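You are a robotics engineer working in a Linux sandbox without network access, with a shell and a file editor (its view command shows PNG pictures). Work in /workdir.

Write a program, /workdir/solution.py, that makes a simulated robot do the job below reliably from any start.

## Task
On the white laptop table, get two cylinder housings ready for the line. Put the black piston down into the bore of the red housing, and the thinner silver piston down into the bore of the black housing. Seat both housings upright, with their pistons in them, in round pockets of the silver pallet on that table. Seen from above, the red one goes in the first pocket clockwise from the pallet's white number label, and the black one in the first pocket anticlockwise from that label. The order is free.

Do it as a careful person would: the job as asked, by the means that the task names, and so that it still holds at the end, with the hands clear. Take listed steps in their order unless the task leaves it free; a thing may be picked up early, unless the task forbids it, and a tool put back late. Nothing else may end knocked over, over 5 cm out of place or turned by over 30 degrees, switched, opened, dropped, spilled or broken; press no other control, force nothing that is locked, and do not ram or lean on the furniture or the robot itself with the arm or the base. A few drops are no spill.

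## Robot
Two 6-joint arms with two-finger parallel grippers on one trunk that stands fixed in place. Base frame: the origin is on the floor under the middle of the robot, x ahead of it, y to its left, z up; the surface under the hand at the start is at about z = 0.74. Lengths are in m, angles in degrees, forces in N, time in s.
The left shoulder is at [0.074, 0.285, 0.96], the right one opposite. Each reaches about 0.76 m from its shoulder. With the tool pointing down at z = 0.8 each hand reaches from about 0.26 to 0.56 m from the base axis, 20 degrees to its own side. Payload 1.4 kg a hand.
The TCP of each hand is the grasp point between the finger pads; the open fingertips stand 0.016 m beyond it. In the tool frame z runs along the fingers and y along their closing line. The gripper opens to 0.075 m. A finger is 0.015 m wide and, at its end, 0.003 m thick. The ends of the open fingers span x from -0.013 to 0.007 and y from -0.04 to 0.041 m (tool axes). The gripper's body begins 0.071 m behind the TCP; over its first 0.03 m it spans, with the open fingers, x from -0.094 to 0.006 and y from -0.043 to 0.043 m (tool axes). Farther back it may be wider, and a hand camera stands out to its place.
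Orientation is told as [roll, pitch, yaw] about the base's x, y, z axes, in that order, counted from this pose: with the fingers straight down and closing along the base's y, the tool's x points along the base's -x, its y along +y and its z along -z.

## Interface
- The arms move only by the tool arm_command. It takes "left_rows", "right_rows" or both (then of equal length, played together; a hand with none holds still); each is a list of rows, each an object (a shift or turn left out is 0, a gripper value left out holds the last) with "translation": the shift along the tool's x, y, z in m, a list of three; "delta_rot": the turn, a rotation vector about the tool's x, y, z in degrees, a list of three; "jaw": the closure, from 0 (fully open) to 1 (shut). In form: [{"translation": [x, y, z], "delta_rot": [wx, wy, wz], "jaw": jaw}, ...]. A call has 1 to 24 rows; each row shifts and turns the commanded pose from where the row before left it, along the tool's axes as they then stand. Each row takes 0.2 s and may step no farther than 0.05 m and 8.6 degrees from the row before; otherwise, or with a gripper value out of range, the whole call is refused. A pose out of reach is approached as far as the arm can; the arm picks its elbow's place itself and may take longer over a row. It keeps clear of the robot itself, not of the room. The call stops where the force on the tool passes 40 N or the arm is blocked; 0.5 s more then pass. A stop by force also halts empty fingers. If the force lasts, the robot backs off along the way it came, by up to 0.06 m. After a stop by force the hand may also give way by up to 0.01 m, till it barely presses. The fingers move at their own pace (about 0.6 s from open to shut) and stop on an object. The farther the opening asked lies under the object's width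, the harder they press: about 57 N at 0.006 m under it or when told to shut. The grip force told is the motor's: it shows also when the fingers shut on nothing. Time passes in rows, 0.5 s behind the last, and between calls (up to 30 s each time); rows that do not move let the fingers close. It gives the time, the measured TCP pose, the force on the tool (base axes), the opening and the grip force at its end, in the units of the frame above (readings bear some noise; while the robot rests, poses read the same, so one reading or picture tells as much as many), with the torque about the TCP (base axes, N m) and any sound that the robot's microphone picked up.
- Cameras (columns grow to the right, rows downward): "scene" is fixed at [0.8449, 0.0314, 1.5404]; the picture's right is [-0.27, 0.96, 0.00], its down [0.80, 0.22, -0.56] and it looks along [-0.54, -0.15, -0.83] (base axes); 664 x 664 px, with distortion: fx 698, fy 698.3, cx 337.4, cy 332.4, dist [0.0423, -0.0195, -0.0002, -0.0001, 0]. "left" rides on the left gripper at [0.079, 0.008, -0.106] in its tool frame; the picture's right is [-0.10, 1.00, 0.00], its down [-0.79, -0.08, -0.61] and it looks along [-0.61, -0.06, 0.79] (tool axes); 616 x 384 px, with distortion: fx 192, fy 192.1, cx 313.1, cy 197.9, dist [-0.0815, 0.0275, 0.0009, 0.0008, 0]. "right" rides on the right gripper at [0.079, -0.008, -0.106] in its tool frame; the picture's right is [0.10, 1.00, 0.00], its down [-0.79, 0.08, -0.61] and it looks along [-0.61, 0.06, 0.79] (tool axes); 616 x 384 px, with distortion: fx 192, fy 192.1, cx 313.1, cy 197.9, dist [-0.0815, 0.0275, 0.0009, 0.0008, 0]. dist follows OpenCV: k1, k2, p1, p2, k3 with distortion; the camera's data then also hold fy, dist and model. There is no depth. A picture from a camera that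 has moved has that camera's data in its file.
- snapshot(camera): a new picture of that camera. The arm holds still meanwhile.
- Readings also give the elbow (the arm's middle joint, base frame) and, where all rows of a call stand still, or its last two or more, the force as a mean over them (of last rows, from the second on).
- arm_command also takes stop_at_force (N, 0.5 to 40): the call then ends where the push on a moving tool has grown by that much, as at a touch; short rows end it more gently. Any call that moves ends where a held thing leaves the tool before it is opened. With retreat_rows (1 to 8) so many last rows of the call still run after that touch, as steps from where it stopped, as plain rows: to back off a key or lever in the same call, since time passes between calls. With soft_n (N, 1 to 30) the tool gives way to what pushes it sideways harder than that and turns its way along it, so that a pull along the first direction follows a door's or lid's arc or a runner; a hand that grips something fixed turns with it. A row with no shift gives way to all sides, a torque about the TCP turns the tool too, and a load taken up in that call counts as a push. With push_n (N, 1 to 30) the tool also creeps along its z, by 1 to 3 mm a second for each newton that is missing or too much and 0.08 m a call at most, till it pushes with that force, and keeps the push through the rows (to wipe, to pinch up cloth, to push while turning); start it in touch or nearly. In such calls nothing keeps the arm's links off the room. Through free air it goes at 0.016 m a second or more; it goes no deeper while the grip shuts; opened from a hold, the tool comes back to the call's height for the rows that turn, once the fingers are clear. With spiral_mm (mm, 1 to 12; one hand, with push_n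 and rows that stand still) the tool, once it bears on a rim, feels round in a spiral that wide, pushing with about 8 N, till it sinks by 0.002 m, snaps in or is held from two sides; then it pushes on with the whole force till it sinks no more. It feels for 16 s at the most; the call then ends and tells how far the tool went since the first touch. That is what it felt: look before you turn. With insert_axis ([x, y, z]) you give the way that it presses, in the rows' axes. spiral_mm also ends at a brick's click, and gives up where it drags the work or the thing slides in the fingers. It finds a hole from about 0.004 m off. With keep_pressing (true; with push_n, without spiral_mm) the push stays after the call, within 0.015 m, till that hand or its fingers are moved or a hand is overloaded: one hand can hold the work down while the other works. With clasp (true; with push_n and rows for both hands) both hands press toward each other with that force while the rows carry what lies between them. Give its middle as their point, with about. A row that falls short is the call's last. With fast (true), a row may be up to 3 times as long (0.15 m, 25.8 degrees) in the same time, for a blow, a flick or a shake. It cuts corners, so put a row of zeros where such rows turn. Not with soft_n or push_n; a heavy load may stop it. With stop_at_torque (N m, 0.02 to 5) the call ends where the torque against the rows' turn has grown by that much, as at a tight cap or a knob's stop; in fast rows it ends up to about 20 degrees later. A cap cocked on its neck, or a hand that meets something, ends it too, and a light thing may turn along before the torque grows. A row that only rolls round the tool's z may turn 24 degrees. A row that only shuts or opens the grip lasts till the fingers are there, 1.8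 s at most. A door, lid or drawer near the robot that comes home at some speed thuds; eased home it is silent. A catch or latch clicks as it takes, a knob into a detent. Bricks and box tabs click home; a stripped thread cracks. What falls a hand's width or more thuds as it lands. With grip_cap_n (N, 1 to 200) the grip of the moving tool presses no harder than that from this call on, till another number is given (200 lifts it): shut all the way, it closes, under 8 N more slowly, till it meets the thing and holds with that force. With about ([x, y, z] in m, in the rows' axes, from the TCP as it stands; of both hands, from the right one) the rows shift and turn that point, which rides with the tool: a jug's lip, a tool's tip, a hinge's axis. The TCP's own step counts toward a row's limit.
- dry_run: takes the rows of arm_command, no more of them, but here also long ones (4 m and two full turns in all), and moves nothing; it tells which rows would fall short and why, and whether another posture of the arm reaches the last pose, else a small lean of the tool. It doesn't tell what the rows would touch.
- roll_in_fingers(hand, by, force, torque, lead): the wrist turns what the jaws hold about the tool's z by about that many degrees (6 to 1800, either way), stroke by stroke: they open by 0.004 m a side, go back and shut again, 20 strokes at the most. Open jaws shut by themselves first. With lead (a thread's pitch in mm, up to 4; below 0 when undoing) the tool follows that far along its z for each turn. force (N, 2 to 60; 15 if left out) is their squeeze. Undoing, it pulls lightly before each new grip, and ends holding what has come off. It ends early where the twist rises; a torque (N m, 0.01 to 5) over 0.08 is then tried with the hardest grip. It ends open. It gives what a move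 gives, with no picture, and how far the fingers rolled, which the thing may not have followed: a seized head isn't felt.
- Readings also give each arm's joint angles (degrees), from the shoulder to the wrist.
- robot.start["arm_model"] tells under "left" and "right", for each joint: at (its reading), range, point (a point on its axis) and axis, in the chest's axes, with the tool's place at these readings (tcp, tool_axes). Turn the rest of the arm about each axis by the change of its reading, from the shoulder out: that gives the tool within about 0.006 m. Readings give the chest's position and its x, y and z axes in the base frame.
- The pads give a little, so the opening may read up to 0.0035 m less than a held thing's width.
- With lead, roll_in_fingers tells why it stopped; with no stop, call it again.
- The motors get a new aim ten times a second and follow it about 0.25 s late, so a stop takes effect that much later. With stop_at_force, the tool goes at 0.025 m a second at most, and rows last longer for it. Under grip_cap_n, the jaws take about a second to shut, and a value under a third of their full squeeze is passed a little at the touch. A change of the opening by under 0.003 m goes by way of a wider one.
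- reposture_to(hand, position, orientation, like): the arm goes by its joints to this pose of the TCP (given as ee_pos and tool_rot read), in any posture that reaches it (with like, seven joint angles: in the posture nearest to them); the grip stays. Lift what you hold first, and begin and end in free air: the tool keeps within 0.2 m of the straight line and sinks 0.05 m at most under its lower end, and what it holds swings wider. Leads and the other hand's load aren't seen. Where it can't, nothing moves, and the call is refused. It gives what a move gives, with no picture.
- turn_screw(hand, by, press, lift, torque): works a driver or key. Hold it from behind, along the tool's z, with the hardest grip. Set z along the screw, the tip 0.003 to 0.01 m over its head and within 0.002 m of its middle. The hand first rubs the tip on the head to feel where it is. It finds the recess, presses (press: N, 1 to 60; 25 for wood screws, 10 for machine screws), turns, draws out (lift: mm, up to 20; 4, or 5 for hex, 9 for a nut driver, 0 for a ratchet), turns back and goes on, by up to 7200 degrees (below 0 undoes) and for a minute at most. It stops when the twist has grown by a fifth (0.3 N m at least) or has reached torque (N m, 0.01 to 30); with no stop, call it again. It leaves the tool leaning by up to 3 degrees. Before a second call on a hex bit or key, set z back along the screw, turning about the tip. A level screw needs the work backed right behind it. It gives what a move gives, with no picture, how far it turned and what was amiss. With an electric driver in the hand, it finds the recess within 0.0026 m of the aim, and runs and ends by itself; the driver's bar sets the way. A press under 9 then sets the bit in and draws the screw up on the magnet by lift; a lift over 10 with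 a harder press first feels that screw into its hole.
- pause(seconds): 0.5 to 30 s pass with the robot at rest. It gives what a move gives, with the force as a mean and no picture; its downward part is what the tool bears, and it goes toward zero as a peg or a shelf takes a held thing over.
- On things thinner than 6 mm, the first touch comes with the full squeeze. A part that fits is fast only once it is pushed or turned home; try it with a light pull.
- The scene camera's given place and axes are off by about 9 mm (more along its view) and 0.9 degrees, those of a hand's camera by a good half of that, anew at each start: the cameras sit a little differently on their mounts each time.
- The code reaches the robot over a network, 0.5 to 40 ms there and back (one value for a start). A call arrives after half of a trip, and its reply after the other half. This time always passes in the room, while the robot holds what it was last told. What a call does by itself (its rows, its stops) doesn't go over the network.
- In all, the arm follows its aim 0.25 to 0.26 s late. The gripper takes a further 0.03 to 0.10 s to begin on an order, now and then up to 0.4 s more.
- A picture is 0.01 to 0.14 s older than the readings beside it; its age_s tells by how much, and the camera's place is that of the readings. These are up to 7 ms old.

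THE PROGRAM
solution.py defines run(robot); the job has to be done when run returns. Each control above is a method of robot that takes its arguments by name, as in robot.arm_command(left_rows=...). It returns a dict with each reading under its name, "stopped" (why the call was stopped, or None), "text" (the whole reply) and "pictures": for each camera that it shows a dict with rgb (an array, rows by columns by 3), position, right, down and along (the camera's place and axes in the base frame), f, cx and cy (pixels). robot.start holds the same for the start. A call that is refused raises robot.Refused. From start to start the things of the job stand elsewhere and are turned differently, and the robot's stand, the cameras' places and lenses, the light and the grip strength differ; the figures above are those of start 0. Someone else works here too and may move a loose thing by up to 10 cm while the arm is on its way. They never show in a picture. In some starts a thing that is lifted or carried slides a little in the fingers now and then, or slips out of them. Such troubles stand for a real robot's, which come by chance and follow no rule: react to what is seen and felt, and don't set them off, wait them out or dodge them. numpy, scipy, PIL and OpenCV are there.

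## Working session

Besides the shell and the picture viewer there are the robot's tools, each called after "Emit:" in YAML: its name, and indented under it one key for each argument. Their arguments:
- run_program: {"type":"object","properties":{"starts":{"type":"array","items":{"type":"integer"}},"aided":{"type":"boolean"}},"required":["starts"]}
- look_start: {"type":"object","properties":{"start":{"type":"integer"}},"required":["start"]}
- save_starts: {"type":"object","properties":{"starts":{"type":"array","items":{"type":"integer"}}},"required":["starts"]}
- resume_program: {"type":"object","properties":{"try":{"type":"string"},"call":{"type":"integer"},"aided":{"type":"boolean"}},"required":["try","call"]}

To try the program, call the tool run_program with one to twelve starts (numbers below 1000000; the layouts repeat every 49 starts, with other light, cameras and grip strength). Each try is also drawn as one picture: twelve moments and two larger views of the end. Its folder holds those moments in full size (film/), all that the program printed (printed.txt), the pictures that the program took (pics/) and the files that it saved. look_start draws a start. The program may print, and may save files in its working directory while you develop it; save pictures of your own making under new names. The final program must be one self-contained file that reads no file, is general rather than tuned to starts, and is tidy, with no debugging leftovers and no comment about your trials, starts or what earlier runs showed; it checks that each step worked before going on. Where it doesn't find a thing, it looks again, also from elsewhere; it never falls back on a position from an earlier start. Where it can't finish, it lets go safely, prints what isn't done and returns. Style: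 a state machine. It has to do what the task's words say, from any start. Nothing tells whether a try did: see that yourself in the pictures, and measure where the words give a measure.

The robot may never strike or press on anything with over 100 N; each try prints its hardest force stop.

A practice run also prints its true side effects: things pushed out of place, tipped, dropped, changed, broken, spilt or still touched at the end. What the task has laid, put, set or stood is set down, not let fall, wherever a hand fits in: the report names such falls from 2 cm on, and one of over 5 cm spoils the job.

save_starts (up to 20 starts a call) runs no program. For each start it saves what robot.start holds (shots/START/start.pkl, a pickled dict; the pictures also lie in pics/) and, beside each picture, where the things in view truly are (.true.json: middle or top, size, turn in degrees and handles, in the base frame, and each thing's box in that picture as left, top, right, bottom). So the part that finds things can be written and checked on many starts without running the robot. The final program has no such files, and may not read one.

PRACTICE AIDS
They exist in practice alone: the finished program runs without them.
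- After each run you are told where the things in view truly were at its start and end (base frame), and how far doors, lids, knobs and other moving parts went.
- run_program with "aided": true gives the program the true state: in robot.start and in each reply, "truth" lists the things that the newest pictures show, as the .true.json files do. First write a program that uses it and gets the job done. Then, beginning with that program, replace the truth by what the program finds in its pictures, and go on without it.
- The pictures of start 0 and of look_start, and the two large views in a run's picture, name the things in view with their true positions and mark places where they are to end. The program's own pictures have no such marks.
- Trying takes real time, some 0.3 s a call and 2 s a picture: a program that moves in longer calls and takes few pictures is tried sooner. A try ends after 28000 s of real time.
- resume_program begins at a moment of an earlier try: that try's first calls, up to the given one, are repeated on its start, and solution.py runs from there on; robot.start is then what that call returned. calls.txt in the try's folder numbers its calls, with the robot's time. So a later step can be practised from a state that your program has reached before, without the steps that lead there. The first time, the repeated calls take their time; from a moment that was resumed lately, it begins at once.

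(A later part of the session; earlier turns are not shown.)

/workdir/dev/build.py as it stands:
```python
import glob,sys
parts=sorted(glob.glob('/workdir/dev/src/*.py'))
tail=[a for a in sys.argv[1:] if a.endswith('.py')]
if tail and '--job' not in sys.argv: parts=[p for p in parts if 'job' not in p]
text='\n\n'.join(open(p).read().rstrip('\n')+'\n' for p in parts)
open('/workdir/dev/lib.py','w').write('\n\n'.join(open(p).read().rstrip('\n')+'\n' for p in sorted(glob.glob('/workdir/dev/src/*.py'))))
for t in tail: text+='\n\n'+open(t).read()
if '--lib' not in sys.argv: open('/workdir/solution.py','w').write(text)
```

Emit:
run_program:
  starts: [255,256,257,258,259,260,261,262,263,264,265,266]
  aided: true

```text
start 255: the program ran to its end; ended at 189 s after 136 calls; force stops 0; side effects: none; picture: runs/044_start255/film.png
truly, at the start (base frame, m): large piston middle [0.679, -0.218, 0.752], turned 137.0 degrees; housing red top [0.503, -0.272, 0.743], turned 166.0 degrees; small piston middle [0.547, -0.246, 0.752], turned -133.0 degrees; housing black top [0.474, -0.144, 0.743], turned 92.0 degrees; large-bore housing middle [0.503, -0.272, 0.752], turned 156.0 degrees; fourth pocket of pallet 04 top [0.35, 0.072, 0.777], turned -156.0 degrees; small-bore housing middle [0.474, -0.144, 0.752], turned -174.0 degrees; second pocket of pallet 04 top [0.396, -0.03, 0.777], turned -156.0 degrees; network plug tab middle [0.344, -0.25, 0.765], turned to -0.0 degrees (shut 0.0, open 18.0); network plug middle [0.344, -0.25, 0.754], turned -137.0 degrees; carrier pallet middle [0.404, 0.035, 0.76], turned -156.0 degrees; laptop middle [0.228, -0.413, 0.752], turned -137.0 degrees; laptop lid middle [0.358, -0.553, 0.869], turned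 to 125.1 degrees (shut 0.0, open 135.0); large-bore housing middle [0.516, -0.375, 0.752], turned 135.0 degrees; network lead middle [0.514, -0.081, 0.745]
truly, at the end (base frame, m): large piston middle [0.35, 0.071, 0.792], turned -170.0 degrees; housing red top [0.349, 0.071, 0.78], turned -146.0 degrees; small piston middle [0.395, -0.03, 0.792], turned -93.0 degrees; housing black top [0.395, -0.03, 0.78], turned 137.0 degrees; large-bore housing middle [0.349, 0.071, 0.789], turned -156.0 degrees; fourth pocket of pallet 04 top [0.35, 0.072, 0.777], turned -156.0 degrees; small-bore housing middle [0.395, -0.03, 0.789], turned -129.0 degrees; second pocket of pallet 04 top [0.396, -0.029, 0.777], turned -156.0 degrees; laptop lid middle [0.358, -0.553, 0.869], turned to 125.1 degrees (shut 0.0, open 135.0); laptop middle [0.228, -0.413, 0.752], turned -137.0 degrees; network plug tab middle [0.344, -0.25, 0.765], turned to -0.0 degrees (shut 0.0, open 18.0); network plug middle [0.344, -0.25, 0.754], turned -137.0 degrees; large-bore housing middle [0.516, -0.375, 0.752], turned 135.0 degrees
truly, parts that move: network plug tab turns from 0 (shut) to 18 (open) degrees: -0 at the start, -0 to -0 on the way, -0 at the end; laptop lid turns from 0 (shut) to 135 (open) degrees: 125.1 at the start, 125.1 to 125.1 on the way, 125.1 at the end; air pressure knob turns from 0 (shut) to 240 (open) degrees: 180 at the start, 180 to 180 on the way, 180 at the end
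Done: both housings are in their pockets, each with its piston.

start 256: the program ran to its end; ended at 209 s after 151 calls; force stops 0; side effects: none; picture: runs/044_start256/film.png
truly, at the start (base frame, m): large piston middle [0.731, -0.168, 0.752], turned -147.0 degrees; housing red top [0.664, -0.234, 0.743], turned -119.0 degrees; small piston middle [0.52, -0.233, 0.752], turned -57.0 degrees; housing black top [0.53, -0.076, 0.743], turned 1.0 degrees; large-bore housing middle [0.664, -0.234, 0.752], turned -129.0 degrees; fourth pocket of pallet 04 top [0.435, 0.167, 0.777], turned 173.0 degrees; small-bore housing middle [0.53, -0.076, 0.752], turned 95.0 degrees; second pocket of pallet 04 top [0.422, 0.057, 0.777], turned 173.0 degrees; network plug tab middle [0.379, -0.215, 0.765], turned to -0.0 degrees (shut 0.0, open 18.0); network plug middle [0.379, -0.214, 0.754], turned -137.0 degrees; carrier pallet middle [0.462, 0.107, 0.76], turned 173.0 degrees; laptop middle [0.263, -0.378, 0.752], turned -137.0 degrees; laptop lid middle [0.394, -0.518, 0.869], turned to 125.1 degrees (shut 0.0, open 135.0); network lead middle [0.549, -0.046, 0.745]; large-bore housing middle [0.552, -0.339, 0.752], turned 135.0 degrees
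truly, at the end (base frame, m): large piston middle [0.439, 0.172, 0.792], turned -101.0 degrees; housing red top [0.438, 0.171, 0.78], turned -83.0 degrees; small piston middle [0.423, 0.063, 0.792], turned -16.0 degrees; housing black top [0.423, 0.063, 0.78], turned 74.0 degrees; large-bore housing middle [0.438, 0.171, 0.789], turned -93.0 degrees; fourth pocket of pallet 04 top [0.439, 0.172, 0.777], turned 172.0 degrees; small-bore housing middle [0.423, 0.063, 0.789], turned 168.0 degrees; second pocket of pallet 04 top [0.423, 0.062, 0.777], turned 172.0 degrees; laptop lid middle [0.394, -0.518, 0.869], turned to 125.1 degrees (shut 0.0, open 135.0); laptop middle [0.263, -0.378, 0.752], turned -137.0 degrees; network plug tab middle [0.379, -0.215, 0.765], turned to -0.0 degrees (shut 0.0, open 18.0); network plug middle [0.379, -0.214, 0.754], turned -137.0 degrees
truly, parts that move: network plug tab turns from 0 (shut) to 18 (open) degrees: -0 at the start, -0 to -0 on the way, -0 at the end; laptop lid turns from 0 (shut) to 135 (open) degrees: 125.1 at the start, 125.1 to 125.1 on the way, 125.1 at the end; air pressure knob turns from 0 (shut) to 240 (open) degrees: 180 at the start, 180 to 180 on the way, 180 at the end
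Done: both housings are in their pockets, each with its piston.

start 257: the program ran to its end; ended at 232 s after 158 calls; force stops 0; side effects: none; picture: runs/044_start257/film.png
truly, at the start (base frame, m): large piston middle [0.648, -0.264, 0.752], turned 23.0 degrees; housing red top [0.574, -0.338, 0.743], turned 12.0 degrees; small piston middle [0.561, -0.239, 0.752], turned 180.0 degrees; housing black top [0.459, -0.113, 0.76], turned -149.0 degrees; large-bore housing middle [0.574, -0.338, 0.752], turned 2.0 degrees; fourth pocket of pallet 04 top [0.414, 0.03, 0.777], turned 135.0 degrees; small-bore housing middle [0.464, -0.121, 0.76], turned -149.0 degrees; second pocket of pallet 04 top [0.335, -0.048, 0.777], turned 135.0 degrees; carrier pallet middle [0.398, -0.033, 0.76], turned 135.0 degrees; network plug middle [0.379, -0.285, 0.754], turned -137.0 degrees; laptop middle [0.263, -0.448, 0.752], turned -137.0 degrees; laptop lid middle [0.394, -0.588, 0.869], turned to 125.1 degrees (shut 0.0, open 135.0); network lead middle [0.549, -0.116, 0.745]; large-bore housing middle [0.552, -0.41, 0.752], turned 135.0 degrees
truly, at the end (base frame, m): large piston middle [0.418, 0.033, 0.792], turned 62.0 degrees; housing red top [0.418, 0.033, 0.78], turned 56.0 degrees; small piston middle [0.337, -0.044, 0.792], turned -143.0 degrees; housing black top [0.338, -0.044, 0.78], turned -48.0 degrees; large-bore housing middle [0.418, 0.033, 0.789], turned 46.0 degrees; fourth pocket of pallet 04 top [0.418, 0.033, 0.777], turned 134.0 degrees; small-bore housing middle [0.338, -0.044, 0.789], turned 46.0 degrees; second pocket of pallet 04 top [0.338, -0.043, 0.777], turned 134.0 degrees; laptop lid middle [0.394,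 -0.588, 0.869], turned to 125.2 degrees (shut 0.0, open 135.0); laptop middle [0.263, -0.448, 0.752], turned -137.0 degrees; network plug middle [0.379, -0.285, 0.754], turned -137.0 degrees
truly, parts that move: laptop lid turns from 0 (shut) to 135 (open) degrees: 125.1 at the start, 125.1 to 125.2 on the way, 125.2 at the end; network plug tab turns from 0 (shut) to 18 (open) degrees: -0 at the start, -0 to -0 on the way, -0 at the end; air pressure knob turns from 0 (shut) to 240 (open) degrees: 180 at the start, 180 to 180 on the way, 180 at the end
Done: both housings are in their pockets, each with its piston.

start 258: the program ran to its end; ended at 183 s after 127 calls; force stops 0; side effects: none; picture: runs/044_start258/film.png
truly, at the start (base frame, m): large piston middle [0.665, -0.219, 0.752], turned 80.0 degrees; housing red top [0.606, -0.366, 0.743], turned 146.0 degrees; small piston middle [0.546, -0.392, 0.752], turned -152.0 degrees; housing black top [0.52, -0.346, 0.743], turned -142.0 degrees; large-bore housing middle [0.606, -0.366, 0.752], turned 136.0 degrees; fourth pocket of pallet 04 top [0.39, -0.13, 0.777], turned -13.0 degrees; small-bore housing middle [0.52, -0.346, 0.752], turned -48.0 degrees; second pocket of pallet 04 top [0.415, -0.022, 0.777], turned -13.0 degrees; carrier pallet middle [0.369, -0.068, 0.76], turned -13.0 degrees; network plug tab middle [0.344, -0.321, 0.765], turned to -0.0 degrees (shut 0.0, open 18.0); network plug middle [0.344, -0.32, 0.754], turned -137.0 degrees; laptop middle [0.228, -0.484, 0.752], turned -137.0 degrees; laptop lid middle [0.358, -0.624, 0.869], turned to 125.1 degrees (shut 0.0, open 135.0); network lead middle [0.514, -0.152, 0.745]; large-bore housing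 middle [0.516, -0.445, 0.752], turned 135.0 degrees
truly, at the end (base frame, m): large piston middle [0.39, -0.129, 0.792], turned 92.0 degrees; housing red top [0.389, -0.128, 0.78], turned 180.0 degrees; small piston middle [0.415, -0.02, 0.792], turned -108.0 degrees; housing black top [0.415, -0.02, 0.78], turned -96.0 degrees; large-bore housing middle [0.389, -0.128, 0.789], turned 170.0 degrees; fourth pocket of pallet 04 top [0.39, -0.128, 0.777], turned -13.0 degrees; small-bore housing middle [0.415, -0.02, 0.789], turned -2.0 degrees; second pocket of pallet 04 top [0.415, -0.02, 0.777], turned -13.0 degrees; laptop lid middle [0.358, -0.624, 0.869], turned to 125.1 degrees (shut 0.0, open 135.0); laptop middle [0.228, -0.484, 0.752], turned -137.0 degrees; network plug tab middle [0.344, -0.321, 0.765], turned to -0.0 degrees (shut 0.0, open 18.0); network plug middle [0.344, -0.32, 0.754], turned -137.0 degrees
truly, parts that move: network plug tab turns from 0 (shut) to 18 (open) degrees: -0 at the start, -0 to -0 on the way, -0 at the end; laptop lid turns from 0 (shut) to 135 (open) degrees: 125.1 at the start, 125.1 to 125.1 on the way, 125.1 at the end; air pressure knob turns from 0 (shut) to 240 (open) degrees: 180 at the start, 180 to 180 on the way, 180 at the end
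Done: both housings are in their pockets, each with its piston.

start 259: the program ran to its end; ended at 209 s after 151 calls; force stops 0; side effects: none; picture: runs/044_start259/film.png
truly, at the start (base frame, m): large piston middle [0.656, -0.337, 0.752], turned 42.0 degrees; housing red top [0.699, -0.248, 0.743], turned -151.0 degrees; small piston middle [0.461, -0.345, 0.752], turned 99.0 degrees; housing black top [0.525, -0.177, 0.743], turned -62.0 degrees; large-bore housing middle [0.699, -0.248, 0.752], turned -161.0 degrees; fourth pocket of pallet 04 top [0.385, -0.025, 0.777], turned 142.0 degrees; small-bore housing middle [0.525, -0.177, 0.752], turned 32.0 degrees; second pocket of pallet 04 top [0.316, -0.112, 0.777], turned 142.0 degrees; carrier pallet middle [0.377, -0.09, 0.76], turned 142.0 degrees; network plug tab middle [0.379, -0.285, 0.765], turned to -0.0 degrees (shut 0.0, open 18.0); network plug middle [0.379, -0.285, 0.754], turned -137.0 degrees; laptop middle [0.263, -0.448, 0.752], turned -137.0 degrees; laptop lid middle [0.394, -0.588, 0.869], turned to 125.1 degrees (shut 0.0, open 135.0); network lead middle [0.549, -0.116, 0.745]; large-bore housing middle [0.552, -0.41, 0.752], turned 135.0 degrees
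truly, at the end (base frame, m): large piston middle [0.384, -0.025, 0.792], turned 88.0 degrees; housing red top [0.384, -0.025, 0.78], turned -150.0 degrees; small piston middle [0.316, -0.112, 0.792], turned 153.0 degrees; housing black top [0.316, -0.112, 0.78], turned -39.0 degrees; large-bore housing middle [0.384, -0.025, 0.789], turned -160.0 degrees; fourth pocket of pallet 04 top [0.385, -0.025, 0.777], turned 142.0 degrees; small-bore housing middle [0.316, -0.112, 0.789], turned 55.0 degrees; second pocket of pallet 04 top [0.316, -0.112, 0.777], turned 142.0 degrees; laptop lid middle [0.394, -0.588, 0.869], turned to 125.1 degrees (shut 0.0, open 135.0); laptop middle [0.263, -0.448, 0.752], turned -137.0 degrees; network plug tab middle [0.379, -0.285, 0.765], turned to -0.0 degrees (shut 0.0, open 18.0); network plug middle [0.379, -0.285, 0.754], turned -137.0 degrees
truly, parts that move: network plug tab turns from 0 (shut) to 18 (open) degrees: -0 at the start, -0 to -0 on the way, -0 at the end; laptop lid turns from 0 (shut) to 135 (open) degrees: 125.1 at the start, 125.1 to 125.1 on the way, 125.1 at the end; air pressure knob turns from 0 (shut) to 240 (open) degrees: 180 at the start, 180 to 180 on the way, 180 at the end
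Done: both housings are in their pockets, each with its piston.

start 260: the program ran to its end; ended at 276 s after 162 calls; force stops 0; side effects: none; picture: runs/044_start260/film.png
truly, at the start (base frame, m): large piston middle [0.557, -0.174, 0.752], turned -127.0 degrees; housing red top [0.663, -0.219, 0.743], turned 17.0 degrees; small piston middle [0.597, -0.378, 0.752], turned 112.0 degrees; housing black top [0.377, -0.137, 0.76], turned -53.0 degrees; large-bore housing middle [0.663, -0.219, 0.752], turned 7.0 degrees; fourth pocket of pallet 04 top [0.479, 0.162, 0.777], turned 112.0 degrees; small-bore housing middle [0.385, -0.132, 0.76], turned -53.0 degrees; second pocket of pallet 04 top [0.376, 0.119, 0.777], turned 112.0 degrees; laptop lid middle [0.394, -0.518, 0.869], turned to 125.1 degrees (shut 0.0, open 135.0); carrier pallet middle [0.44, 0.109, 0.76], turned 112.0 degrees; laptop middle [0.263, -0.378, 0.752], turned -137.0 degrees; network plug tab middle [0.379, -0.215, 0.765], turned to -0.0 degrees (shut 0.0, open 18.0); network plug middle [0.379, -0.214, 0.754], turned -137.0 degrees; network lead middle [0.549, -0.046, 0.745]; large-bore housing middle [0.552, -0.339, 0.752], turned 135.0 degrees
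truly, at the end (base frame, m): large piston middle [0.481, 0.161, 0.792], turned -84.0 degrees; housing red top [0.481, 0.161, 0.78], turned 73.0 degrees; small piston middle [0.38, 0.115, 0.792], turned -131.0 degrees; housing black top [0.38, 0.115, 0.78], turned 163.0 degrees; large-bore housing middle [0.481, 0.161, 0.789], turned 63.0 degrees; fourth pocket of pallet 04 top [0.482, 0.161, 0.777], turned 114.0 degrees; small-bore housing middle [0.38, 0.115, 0.789], turned -103.0 degrees; second pocket of pallet 04 top [0.38, 0.116, 0.777], turned 114.0 degrees; laptop lid middle [0.394, -0.518, 0.869], turned to 125.1 degrees (shut 0.0, open 135.0); laptop middle [0.263, -0.378, 0.752], turned -137.0 degrees; network plug tab middle [0.379, -0.215, 0.765], turned to -0.0 degrees (shut 0.0, open 18.0)
truly, parts that move: laptop lid turns from 0 (shut) to 135 (open) degrees: 125.1 at the start, 125.1 to 125.1 on the way, 125.1 at the end; network plug tab turns from 0 (shut) to 18 (open) degrees: -0 at the start, -0 to -0 on the way, -0 at the end; air pressure knob turns from 0 (shut) to 240 (open) degrees: 180 at the start, 180 to 180 on the way, 180 at the end
Done: both housings are in their pockets, each with its piston.

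start 261: the program ran to its end; ended at 194 s after 139 calls; force stops 0; side effects: none; picture: runs/044_start261/film.png
truly, at the start (base frame, m): large piston middle [0.619, -0.306, 0.752], turned -139.0 degrees; housing red top [0.602, -0.226, 0.743], turned -126.0 degrees; small piston middle [0.5, -0.332, 0.752], turned 22.0 degrees; housing black top [0.491, -0.238, 0.743], turned -146.0 degrees; large-bore housing middle [0.602, -0.226, 0.752], turned -136.0 degrees; fourth pocket of pallet 04 top [0.433, -0.056, 0.777], turned 48.0 degrees; small-bore housing middle [0.491, -0.238, 0.752], turned -52.0 degrees; second pocket of pallet 04 top [0.351, 0.018, 0.777], turned 48.0 degrees; carrier pallet middle [0.369, -0.044, 0.76], turned 48.0 degrees; network plug tab middle [0.344, -0.321, 0.765], turned to -0.0 degrees (shut 0.0, open 18.0); network plug middle [0.344, -0.32, 0.754], turned -137.0 degrees; laptop middle [0.228, -0.484, 0.752], turned -137.0 degrees; network lead middle [0.514, -0.152, 0.745]; laptop lid middle [0.358, -0.624, 0.869], turned to 125.1 degrees (shut 0.0, open 135.0); large-bore housing middle [0.516, -0.445, 0.752], turned 135.0 degrees
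truly, at the end (base frame, m): large piston middle [0.433, -0.057, 0.792], turned -107.0 degrees; housing red top [0.434, -0.056, 0.78], turned -100.0 degrees; small piston middle [0.35, 0.018, 0.792], turned 74.0 degrees; housing black top [0.35, 0.018, 0.78], turned -76.0 degrees; large-bore housing middle [0.434, -0.056, 0.789], turned -110.0 degrees; fourth pocket of pallet 04 top [0.434, -0.056, 0.777], turned 48.0 degrees; small-bore housing middle [0.35, 0.018, 0.789], turned 18.0 degrees; second pocket of pallet 04 top [0.351, 0.018, 0.777], turned 48.0 degrees; laptop lid middle [0.358, -0.624, 0.869], turned to 125.1 degrees (shut 0.0, open 135.0); laptop middle [0.228, -0.484, 0.752], turned -137.0 degrees; network plug tab middle [0.344, -0.321, 0.765], turned to -0.0 degrees (shut 0.0, open 18.0); network plug middle [0.344, -0.32, 0.754], turned -137.0 degrees
truly, parts that move: network plug tab turns from 0 (shut) to 18 (open) degrees: -0 at the start, -0 to -0 on the way, -0 at the end; laptop lid turns from 0 (shut) to 135 (open) degrees: 125.1 at the start, 125.1 to 125.1 on the way, 125.1 at the end; air pressure knob turns from 0 (shut) to 240 (open) degrees: 180 at the start, 180 to 180 on the way, 180 at the end
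Done: both housings are in their pockets, each with its piston.

start 262: the program ran to its end; ended at 267 s after 164 calls; force stops 0; side effects: none; picture: runs/044_start262/film.png
truly, at the start (base frame, m): large piston middle [0.618, -0.303, 0.752], turned 169.0 degrees; housing red top [0.524, -0.284, 0.743], turned 147.0 degrees; small piston middle [0.477, -0.419, 0.752], turned -40.0 degrees; housing black top [0.464, -0.256, 0.743], turned -4.0 degrees; large-bore housing middle [0.524, -0.284, 0.752], turned 137.0 degrees; fourth pocket of pallet 04 top [0.343, -0.027, 0.777], turned -93.0 degrees; small-bore housing middle [0.464, -0.256, 0.752], turned 90.0 degrees; second pocket of pallet 04 top [0.453, -0.033, 0.777], turned -93.0 degrees; laptop lid middle [0.358, -0.553, 0.869], turned to 125.1 degrees (shut 0.0, open 135.0); laptop middle [0.228, -0.413, 0.752], turned -137.0 degrees; carrier pallet middle [0.4, 0.004, 0.76], turned -93.0 degrees; network plug tab middle [0.344, -0.25, 0.765], turned to -0.0 degrees (shut 0.0, open 18.0); network plug middle [0.344, -0.25, 0.754], turned -137.0 degrees; large-bore housing middle [0.516, -0.375, 0.752], turned 135.0 degrees; network lead middle [0.514, -0.081, 0.745]; charging lead middle [0.369, -0.654, 0.745]
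truly, at the end (base frame, m): large piston middle [0.344, -0.027, 0.792], turned -138.0 degrees; housing red top [0.344, -0.028, 0.78], turned -168.0 degrees; small piston middle [0.455, -0.032, 0.792], turned -55.0 degrees; housing black top [0.456, -0.032, 0.78], turned 24.0 degrees; large-bore housing middle [0.344, -0.028, 0.789], turned -178.0 degrees; fourth pocket of pallet 04 top [0.344, -0.027, 0.777], turned -92.0 degrees; small-bore housing middle [0.456, -0.032, 0.789], turned 118.0 degrees; second pocket of pallet 04 top [0.455, -0.031, 0.777], turned -92.0 degrees; laptop lid middle [0.36, -0.554, 0.867], turned to 126.3 degrees (shut 0.0, open 135.0); laptop middle [0.228, -0.413, 0.752], turned -137.0 degrees; network plug tab middle [0.344, -0.25, 0.765], turned to -0.0 degrees (shut 0.0, open 18.0); network plug middle [0.344, -0.25, 0.754], turned -137.0 degrees; large-bore housing middle [0.516, -0.375, 0.752], turned 135.0 degrees
truly, parts that move: laptop lid turns from 0 (shut) to 135 (open) degrees: 125.1 at the start, 81.3 to 126.3 on the way, 126.3 at the end; network plug tab turns from 0 (shut) to 18 (open) degrees: -0 at the start, -0 to -0 on the way, -0 at the end; air pressure knob turns from 0 (shut) to 240 (open) degrees: 180 at the start, 180 to 180 on the way, 180 at the end
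Done: both housings are in their pockets, each with its piston.

start 263: the program ran to its end; ended at 190 s after 138 calls; force stops 0; side effects: none; picture: runs/044_start263/film.png
truly, at the start (base frame, m): large piston middle [0.626, -0.19, 0.752], turned -130.0 degrees; housing red top [0.608, -0.253, 0.743], turned -1.0 degrees; small piston middle [0.433, -0.387, 0.752], turned 5.0 degrees; housing black top [0.372, -0.251, 0.743], turned 87.0 degrees; large-bore housing middle [0.608, -0.253, 0.752], turned -11.0 degrees; fourth pocket of pallet 04 top [0.375, -0.122, 0.777], turned 10.0 degrees; small-bore housing middle [0.372, -0.251, 0.752], turned -179.0 degrees; second pocket of pallet 04 top [0.356, -0.013, 0.777], turned 10.0 degrees; carrier pallet middle [0.332, -0.073, 0.76], turned 10.0 degrees; network plug tab middle [0.308, -0.285, 0.765], turned to -0.0 degrees (shut 0.0, open 18.0); network plug middle [0.309, -0.285, 0.754], turned -137.0 degrees; laptop lid middle [0.323, -0.588, 0.869], turned to 125.1 degrees (shut 0.0, open 135.0); laptop middle [0.192, -0.448, 0.752], turned -137.0 degrees; large-bore housing middle [0.481, -0.41, 0.752], turned 135.0 degrees; network lead middle [0.479, -0.116, 0.745]
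truly, at the end (base frame, m): large piston middle [0.373, -0.122, 0.792], turned -108.0 degrees; housing red top [0.374, -0.123, 0.78], turned 23.0 degrees; small piston middle [0.356, -0.014, 0.792], turned 160.0 degrees; housing black top [0.355, -0.014, 0.78], turned 150.0 degrees; large-bore housing middle [0.374, -0.123, 0.789], turned 13.0 degrees; fourth pocket of pallet 04 top [0.375, -0.122, 0.777], turned 10.0 degrees; small-bore housing middle [0.355, -0.014, 0.789], turned -116.0 degrees; second pocket of pallet 04 top [0.356, -0.013, 0.777], turned 10.0 degrees; laptop lid middle [0.323, -0.588, 0.869], turned to 125.1 degrees (shut 0.0, open 135.0); network plug tab middle [0.308, -0.285, 0.765], turned to -0.0 degrees (shut 0.0, open 18.0); laptop middle [0.192, -0.448, 0.752], turned -137.0 degrees; network plug middle [0.309, -0.285, 0.754], turned -137.0 degrees; large-bore housing middle [0.481, -0.41, 0.752], turned 135.0 degrees
truly, parts that move: network plug tab turns from 0 (shut) to 18 (open) degrees: -0 at the start, -0 to -0 on the way, -0 at the end; laptop lid turns from 0 (shut) to 135 (open) degrees: 125.1 at the start, 125.1 to 125.1 on the way, 125.1 at the end; air pressure knob turns from 0 (shut) to 240 (open) degrees: 180 at the start, 180 to 180 on the way, 180 at the end
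Done: both housings are in their pockets, each with its piston.

start 264: the program ran to its end; ended at 198 s after 141 calls; force stops 0; side effects: none; picture: runs/044_start264/film.png
truly, at the start (base frame, m): large piston middle [0.708, -0.111, 0.752], turned -32.0 degrees; housing red top [0.589, -0.226, 0.743], turned 47.0 degrees; small piston middle [0.566, -0.32, 0.752], turned -136.0 degrees; housing black top [0.653, -0.263, 0.743], turned 96.0 degrees; large-bore housing middle [0.589, -0.226, 0.752], turned 37.0 degrees; fourth pocket of pallet 04 top [0.491, -0.006, 0.777], turned 35.0 degrees; small-bore housing middle [0.653, -0.263, 0.752], turned -170.0 degrees; second pocket of pallet 04 top [0.428, 0.086, 0.777], turned 35.0 degrees; network plug tab middle [0.414, -0.25, 0.765], turned to -0.0 degrees (shut 0.0, open 18.0); network plug middle [0.415, -0.25, 0.754], turned -137.0 degrees; laptop middle [0.298, -0.413, 0.752], turned -137.0 degrees; carrier pallet middle [0.431, 0.021, 0.76], turned 35.0 degrees; laptop lid middle [0.429, -0.553, 0.869], turned to 125.1 degrees (shut 0.0, open 135.0); large-bore housing middle [0.587, -0.375, 0.752], turned 135.0 degrees; network lead middle [0.585, -0.081, 0.745]; charging lead middle [0.44, -0.654, 0.745]
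truly, at the end (base frame, m): large piston middle [0.491, -0.005, 0.792], turned -28.0 degrees; housing red top [0.491, -0.004, 0.78], turned 72.0 degrees; small piston middle [0.432, 0.09, 0.792], turned -105.0 degrees; housing black top [0.432, 0.09, 0.78], turned 139.0 degrees; large-bore housing middle [0.491, -0.004, 0.789], turned 62.0 degrees; fourth pocket of pallet 04 top [0.492, -0.004, 0.777], turned 33.0 degrees; small-bore housing middle [0.432, 0.09, 0.789], turned -127.0 degrees; second pocket of pallet 04 top [0.432, 0.089, 0.777], turned 33.0 degrees; laptop lid middle [0.429, -0.553, 0.869], turned to 125.1 degrees (shut 0.0, open 135.0); laptop middle [0.298, -0.413, 0.752], turned -137.0 degrees; network plug tab middle [0.414, -0.25, 0.765], turned to -0.0 degrees (shut 0.0, open 18.0); network plug middle [0.415, -0.25, 0.754], turned -137.0 degrees
truly, parts that move: network plug tab turns from 0 (shut) to 18 (open) degrees: -0 at the start, -0 to -0 on the way, -0 at the end; laptop lid turns from 0 (shut) to 135 (open) degrees: 125.1 at the start, 125.1 to 125.1 on the way, 125.1 at the end; air pressure knob turns from 0 (shut) to 240 (open) degrees: 180 at the start, 180 to 180 on the way, 180 at the end
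Done: both housings are in their pockets, each with its piston.

start 265: the program ran to its end; ended at 196 s after 137 calls; force stops 0; side effects: none; picture: runs/044_start265/film.png
truly, at the start (base frame, m): large piston middle [0.564, -0.272, 0.752], turned 21.0 degrees; housing red top [0.629, -0.158, 0.743], turned 103.0 degrees; small piston middle [0.455, -0.298, 0.752], turned 140.0 degrees; housing black top [0.416, -0.124, 0.743], turned -118.0 degrees; large-bore housing middle [0.629, -0.158, 0.752], turned 93.0 degrees; fourth pocket of pallet 04 top [0.328, 0.034, 0.777], turned 149.0 degrees; small-bore housing middle [0.416, -0.124, 0.752], turned -24.0 degrees; second pocket of pallet 04 top [0.271, -0.061, 0.777], turned 149.0 degrees; network plug tab middle [0.308, -0.215, 0.765], turned to -0.0 degrees (shut 0.0, open 18.0); network plug middle [0.309, -0.214, 0.754], turned -137.0 degrees; carrier pallet middle [0.328, -0.031, 0.76], turned 149.0 degrees; laptop middle [0.192, -0.378, 0.752], turned -137.0 degrees; laptop lid middle [0.323, -0.518, 0.869], turned to 125.1 degrees (shut 0.0, open 135.0); large-bore housing middle [0.481, -0.339, 0.752], turned 135.0 degrees; network lead middle [0.479, -0.045, 0.745]; charging lead middle [0.334, -0.618, 0.745]
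truly, at the end (base frame, m): large piston middle [0.328, 0.035, 0.792], turned 64.0 degrees; housing red top [0.328, 0.034, 0.78], turned 141.0 degrees; small piston middle [0.27, -0.061, 0.792], turned -169.0 degrees; housing black top [0.27, -0.061, 0.78], turned -41.0 degrees; large-bore housing middle [0.328, 0.034, 0.789], turned 131.0 degrees; fourth pocket of pallet 04 top [0.328, 0.035, 0.777], turned 149.0 degrees; small-bore housing middle [0.27, -0.061, 0.789], turned 53.0 degrees; second pocket of pallet 04 top [0.271, -0.06, 0.777], turned 149.0 degrees; laptop lid middle [0.323, -0.518, 0.869], turned to 125.2 degrees (shut 0.0, open 135.0); laptop middle [0.192, -0.378, 0.752], turned -137.0 degrees; network plug tab middle [0.308, -0.215, 0.765], turned to -0.0 degrees (shut 0.0, open 18.0); network plug middle [0.309, -0.214, 0.754], turned -137.0 degrees; charging lead middle [0.334, -0.618, 0.745]; large-bore housing middle [0.481, -0.339, 0.752], turned 135.0 degrees
truly, parts that move: network plug tab turns from 0 (shut) to 18 (open) degrees: -0 at the start, -0 to -0 on the way, -0 at the end; laptop lid turns from 0 (shut) to 135 (open) degrees: 125.1 at the start, 125.1 to 125.2 on the way, 125.2 at the end; air pressure knob turns from 0 (shut) to 240 (open) degrees: 180 at the start, 180 to 180 on the way, 180 at the end
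Done: both housings are in their pockets, each with its piston.

start 266: the program ran to its end; ended at 223 s after 167 calls; force stops 0; side effects: none; picture: runs/044_start266/film.png
truly, at the start (base frame, m): large piston middle [0.695, -0.196, 0.752], turned 26.0 degrees; housing red top [0.635, -0.264, 0.743], turned 109.0 degrees; small piston middle [0.485, -0.28, 0.752], turned 26.0 degrees; housing black top [0.418, -0.258, 0.743], turned 121.0 degrees; large-bore housing middle [0.635, -0.264, 0.752], turned 99.0 degrees; fourth pocket of pallet 04 top [0.369, 0.028, 0.777], turned -106.0 degrees; small-bore housing middle [0.418, -0.258, 0.752], turned -145.0 degrees; second pocket of pallet 04 top [0.476, -0.002, 0.777], turned -106.0 degrees; network plug tab middle [0.344, -0.25, 0.765], turned to -0.0 degrees (shut 0.0, open 18.0); network plug middle [0.344, -0.25, 0.754], turned -137.0 degrees; carrier pallet middle [0.432, 0.046, 0.76], turned -106.0 degrees; laptop middle [0.228, -0.413, 0.752], turned -137.0 degrees; laptop lid middle [0.358, -0.553, 0.869], turned to 125.1 degrees (shut 0.0, open 135.0); large-bore housing middle [0.516, -0.375, 0.752], turned 135.0 degrees; network lead middle [0.514, -0.081, 0.745]; paper sheet middle [0.757, -0.335, 0.74]
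truly, at the end (base frame, m): large piston middle [0.374, 0.027, 0.792], turned 46.0 degrees; housing red top [0.373, 0.027, 0.78], turned 147.0 degrees; small piston middle [0.481, 0.001, 0.792], turned 71.0 degrees; housing black top [0.481, 0.001, 0.78], turned 153.0 degrees; large-bore housing middle [0.373, 0.027, 0.789], turned 137.0 degrees; fourth pocket of pallet 04 top [0.374, 0.028, 0.777], turned -103.0 degrees; small-bore housing middle [0.481, 0.001, 0.789], turned -113.0 degrees; second pocket of pallet 04 top [0.481, 0.002, 0.777], turned -103.0 degrees; laptop lid middle [0.358, -0.553, 0.869], turned to 125.1 degrees (shut 0.0, open 135.0); laptop middle [0.228, -0.413, 0.752], turned -137.0 degrees; network plug tab middle [0.344, -0.25, 0.765], turned to -0.0 degrees (shut 0.0, open 18.0); network plug middle [0.344, -0.25, 0.754], turned -137.0 degrees
truly, parts that move: network plug tab turns from 0 (shut) to 18 (open) degrees: -0 at the start, -0 to -0 on the way, -0 at the end; laptop lid turns from 0 (shut) to 135 (open) degrees: 125.1 at the start, 125.1 to 125.1 on the way, 125.1 at the end; air pressure knob turns from 0 (shut) to 240 (open) degrees: 180 at the start, 180 to 180 on the way, 180 at the end
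Done: both housings are in their pockets, each with its piston.
```

```bash
cd /workdir/dev; ls; ls bak; wc -l src/*.py
```

```text
bak
brief.sh
build.py
cam.py
cells.pkl
cmds.py
common.py
crop.py
d1.py
d2.py
d3.py
d4.py
d5.py
d6.py
d7.py
dbg.py
dbgf.py
ds.py
e1.py
e2.py
e3.py
e4.py
e5.py
e6.py
ed.py
f1.py
f2.py
f3.py
f4.py
f5.py
f6.py
f7.py
false0.pkl
false1.pkl
finger.npy
fingfit.pkl
fit0.py
flow.sh
force.py
force2.py
g1.py
g10.py
g11.py
g12.py
g13.py
g14.py
g15.py
g16.py
g2.py
g3.py
g4.py
g5.py
g6.py
g7.py
g8.py
g9.py
h1.py
h2.py
h3.py
h4.py
hs.py
k1.py
kin.py
l1.py
l2.py
l3.py
lay.py
lib.py
lidm.py
lidtest.py
lint.py
lp1.py
lp2.py
lp3.py
lp4.py
mounts.pkl
moves.py
mv.py
n1.py
n2.py
n3.py
nobent.py
o0.txt
o1.txt
p1.py
p2.py
p3.py
p4.py
palavg.npy
palavg.py
pl.py
plot.py
ps.py
ps2.py
ps3.py
push.py
q1.py
q10.py
q11.py
q12.py
q13.py
q14.py
q2.py
q3.py
q4.py
q5.py
q6.py
q7.pkl
q7.py
q8.py
q9.py
r1.py
r2.py
r3.py
r4.py
r5.py
r6.py
reach.py
seg.sh
shove.py
sim.py
slides.sh
sp0.py
sp1.py
sp2.py
sp3.py
sp4.py
sp5.py
sp6.py
sp7.py
sp8.py
sq.py
sq2.py
sq3.py
sq4.py
src
st.py
summ.py
sv.py
t1.py
t2.py
t3.py
t4.py
t5.py
tt.py
u1.py
u2.py
u3.py
u4.py
u5.py
v1.py
v2.py
v3.py
viz.py
w1.py
w2.py
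w3.py
w4.py
x1.py
x2.py
x3.py
x4.py
x5.py
x6.py
xlib.py
solution_clean_038.py
src_014
src_017
src_018
src_020
src_021
src_022
src_024
src_026
src_027
src_028
src_031
src_032
src_035
src_036
src_038
src_041
src_rake
src_spare
   113 src/00_head.py
    77 src/10_kinematics.py
   188 src/20_edges.py
   293 src/30_shapes.py
   208 src/40_arm.py
   173 src/50_find.py
   130 src/55_world.py
   406 src/60_plan.py
   207 src/65_watch.py
   599 src/70_job.py
  2394 total
```

```bash
cd /workdir/dev; cp -r src bak/src_044; python build.py dbg.py --job; tail -5 ../solution.py; cat src/00_head.py
```

```text
    J = CUR['job'] = Job(Spy(robot))
    try: J.run()
    except Exception:
        import traceback; say(traceback.format_exc()); raise
    finally: pickle.dump(LOG, open('log.pkl', 'wb'))
"""Put two pistons into their cylinder housings and seat the housings in the pallet.

Lengths are in metres and angles in radians. Poses are 4 x 4 matrices in the base frame.
"""
import contextlib
import copy
import functools
import itertools
import operator
from collections import Counter, defaultdict
from dataclasses import dataclass, replace

import cv2
import numpy as np
from scipy import sparse
from scipy.linalg import block_diag
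from scipy.sparse.csgraph import dijkstra
from scipy.spatial.transform import Rotation

DEG = np.pi / 180
MM = 0.001
X, Y, Z = np.eye(3)
TABLE_Z = 0.74


# ---------------------------------------------------------------- geometry

def turn(vector):
    """Rotation matrix of a rotation vector, or of each of a list of them."""
    return Rotation.from_rotvec(np.array(vector, float)).as_matrix()


def turn_of(rotation):
    """Rotation vector of a rotation matrix."""
    return cv2.Rodrigues(np.ascontiguousarray(rotation))[0].ravel()


def frame(origin=(0, 0, 0), rotation=np.eye(3)):
    """A pose, or an array of them."""
    pose = np.zeros(np.broadcast_shapes(np.shape(origin)[:-1], np.shape(rotation)[:-2]) + (4, 4))
    pose[..., :3, :3], pose[..., :3, 3], pose[..., 3, 3] = rotation, origin, 1
    return pose


def inverse(pose):
    return frame(-pose[:3, 3] @ pose[:3, :3], pose[:3, :3].T)


def carry(pose, points):
    """Points given in the frame `pose`, in the frame that `pose` is given in."""
    return np.asarray(points) @ pose[:3, :3].T + pose[:3, 3]


def shifted(pose, shift):
    return frame(pose[..., :3, 3] + shift, pose[..., :3, :3])


def twisted(pose, twist):
    """The pose shifted by twist[:3] and turned about its own origin by twist[3:]."""
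    return frame(pose[..., :3, 3] + twist[..., :3], turn(twist[..., 3:]) @ pose[..., :3, :3])


def twist_between(start, end):
    return np.r_[end[:3, 3] - start[:3, 3], turn_of(end[:3, :3] @ start[:3, :3].T)]


def between(start, end, share):
    """The pose at a share of the straight way from one pose to another, or an array of such poses."""
    turning = Rotation.from_matrix(end[..., :3, :3] @ start[..., :3, :3].swapaxes(-1, -2)).as_rotvec()
    return twisted(start, share * np.concatenate([(end - start)[..., :3, 3], turning], -1))


def length(vectors):
    return np.linalg.norm(vectors, axis=-1)


def unit(vectors):
    return vectors / np.maximum(length(vectors), 1e-12)[..., None]


def heading(angle):
    return np.stack([np.cos(angle), np.sin(angle), 0 * angle], -1)


def angle_between(a, b):
    return np.arccos(np.clip(np.sum(unit(a) * unit(b), -1), -1, 1))


def bearing(vector):
    return np.arctan2(vector[..., 1], vector[..., 0])


def levelled(pose, z):
    """The level pose at height z that has this pose's place and heading."""
    return frame([*pose[:2, 3], z], turn(bearing(pose[:2, 0]) * Z))


def upright_to(axis):
    """The shortest rotation that takes z to an axis."""
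    return turn(heading(bearing(axis) + 90 * DEG) * angle_between(Z, axis))


def tilt_of(pose):
    return angle_between(pose[:3, 2], Z)


def grid(*axes):
    return np.stack(np.meshgrid(*axes, indexing="ij"), -1).reshape(-1, len(axes))


def span(half, step):
    count = int(round(half / step))
    return np.arange(-count, count + 1) * step
```

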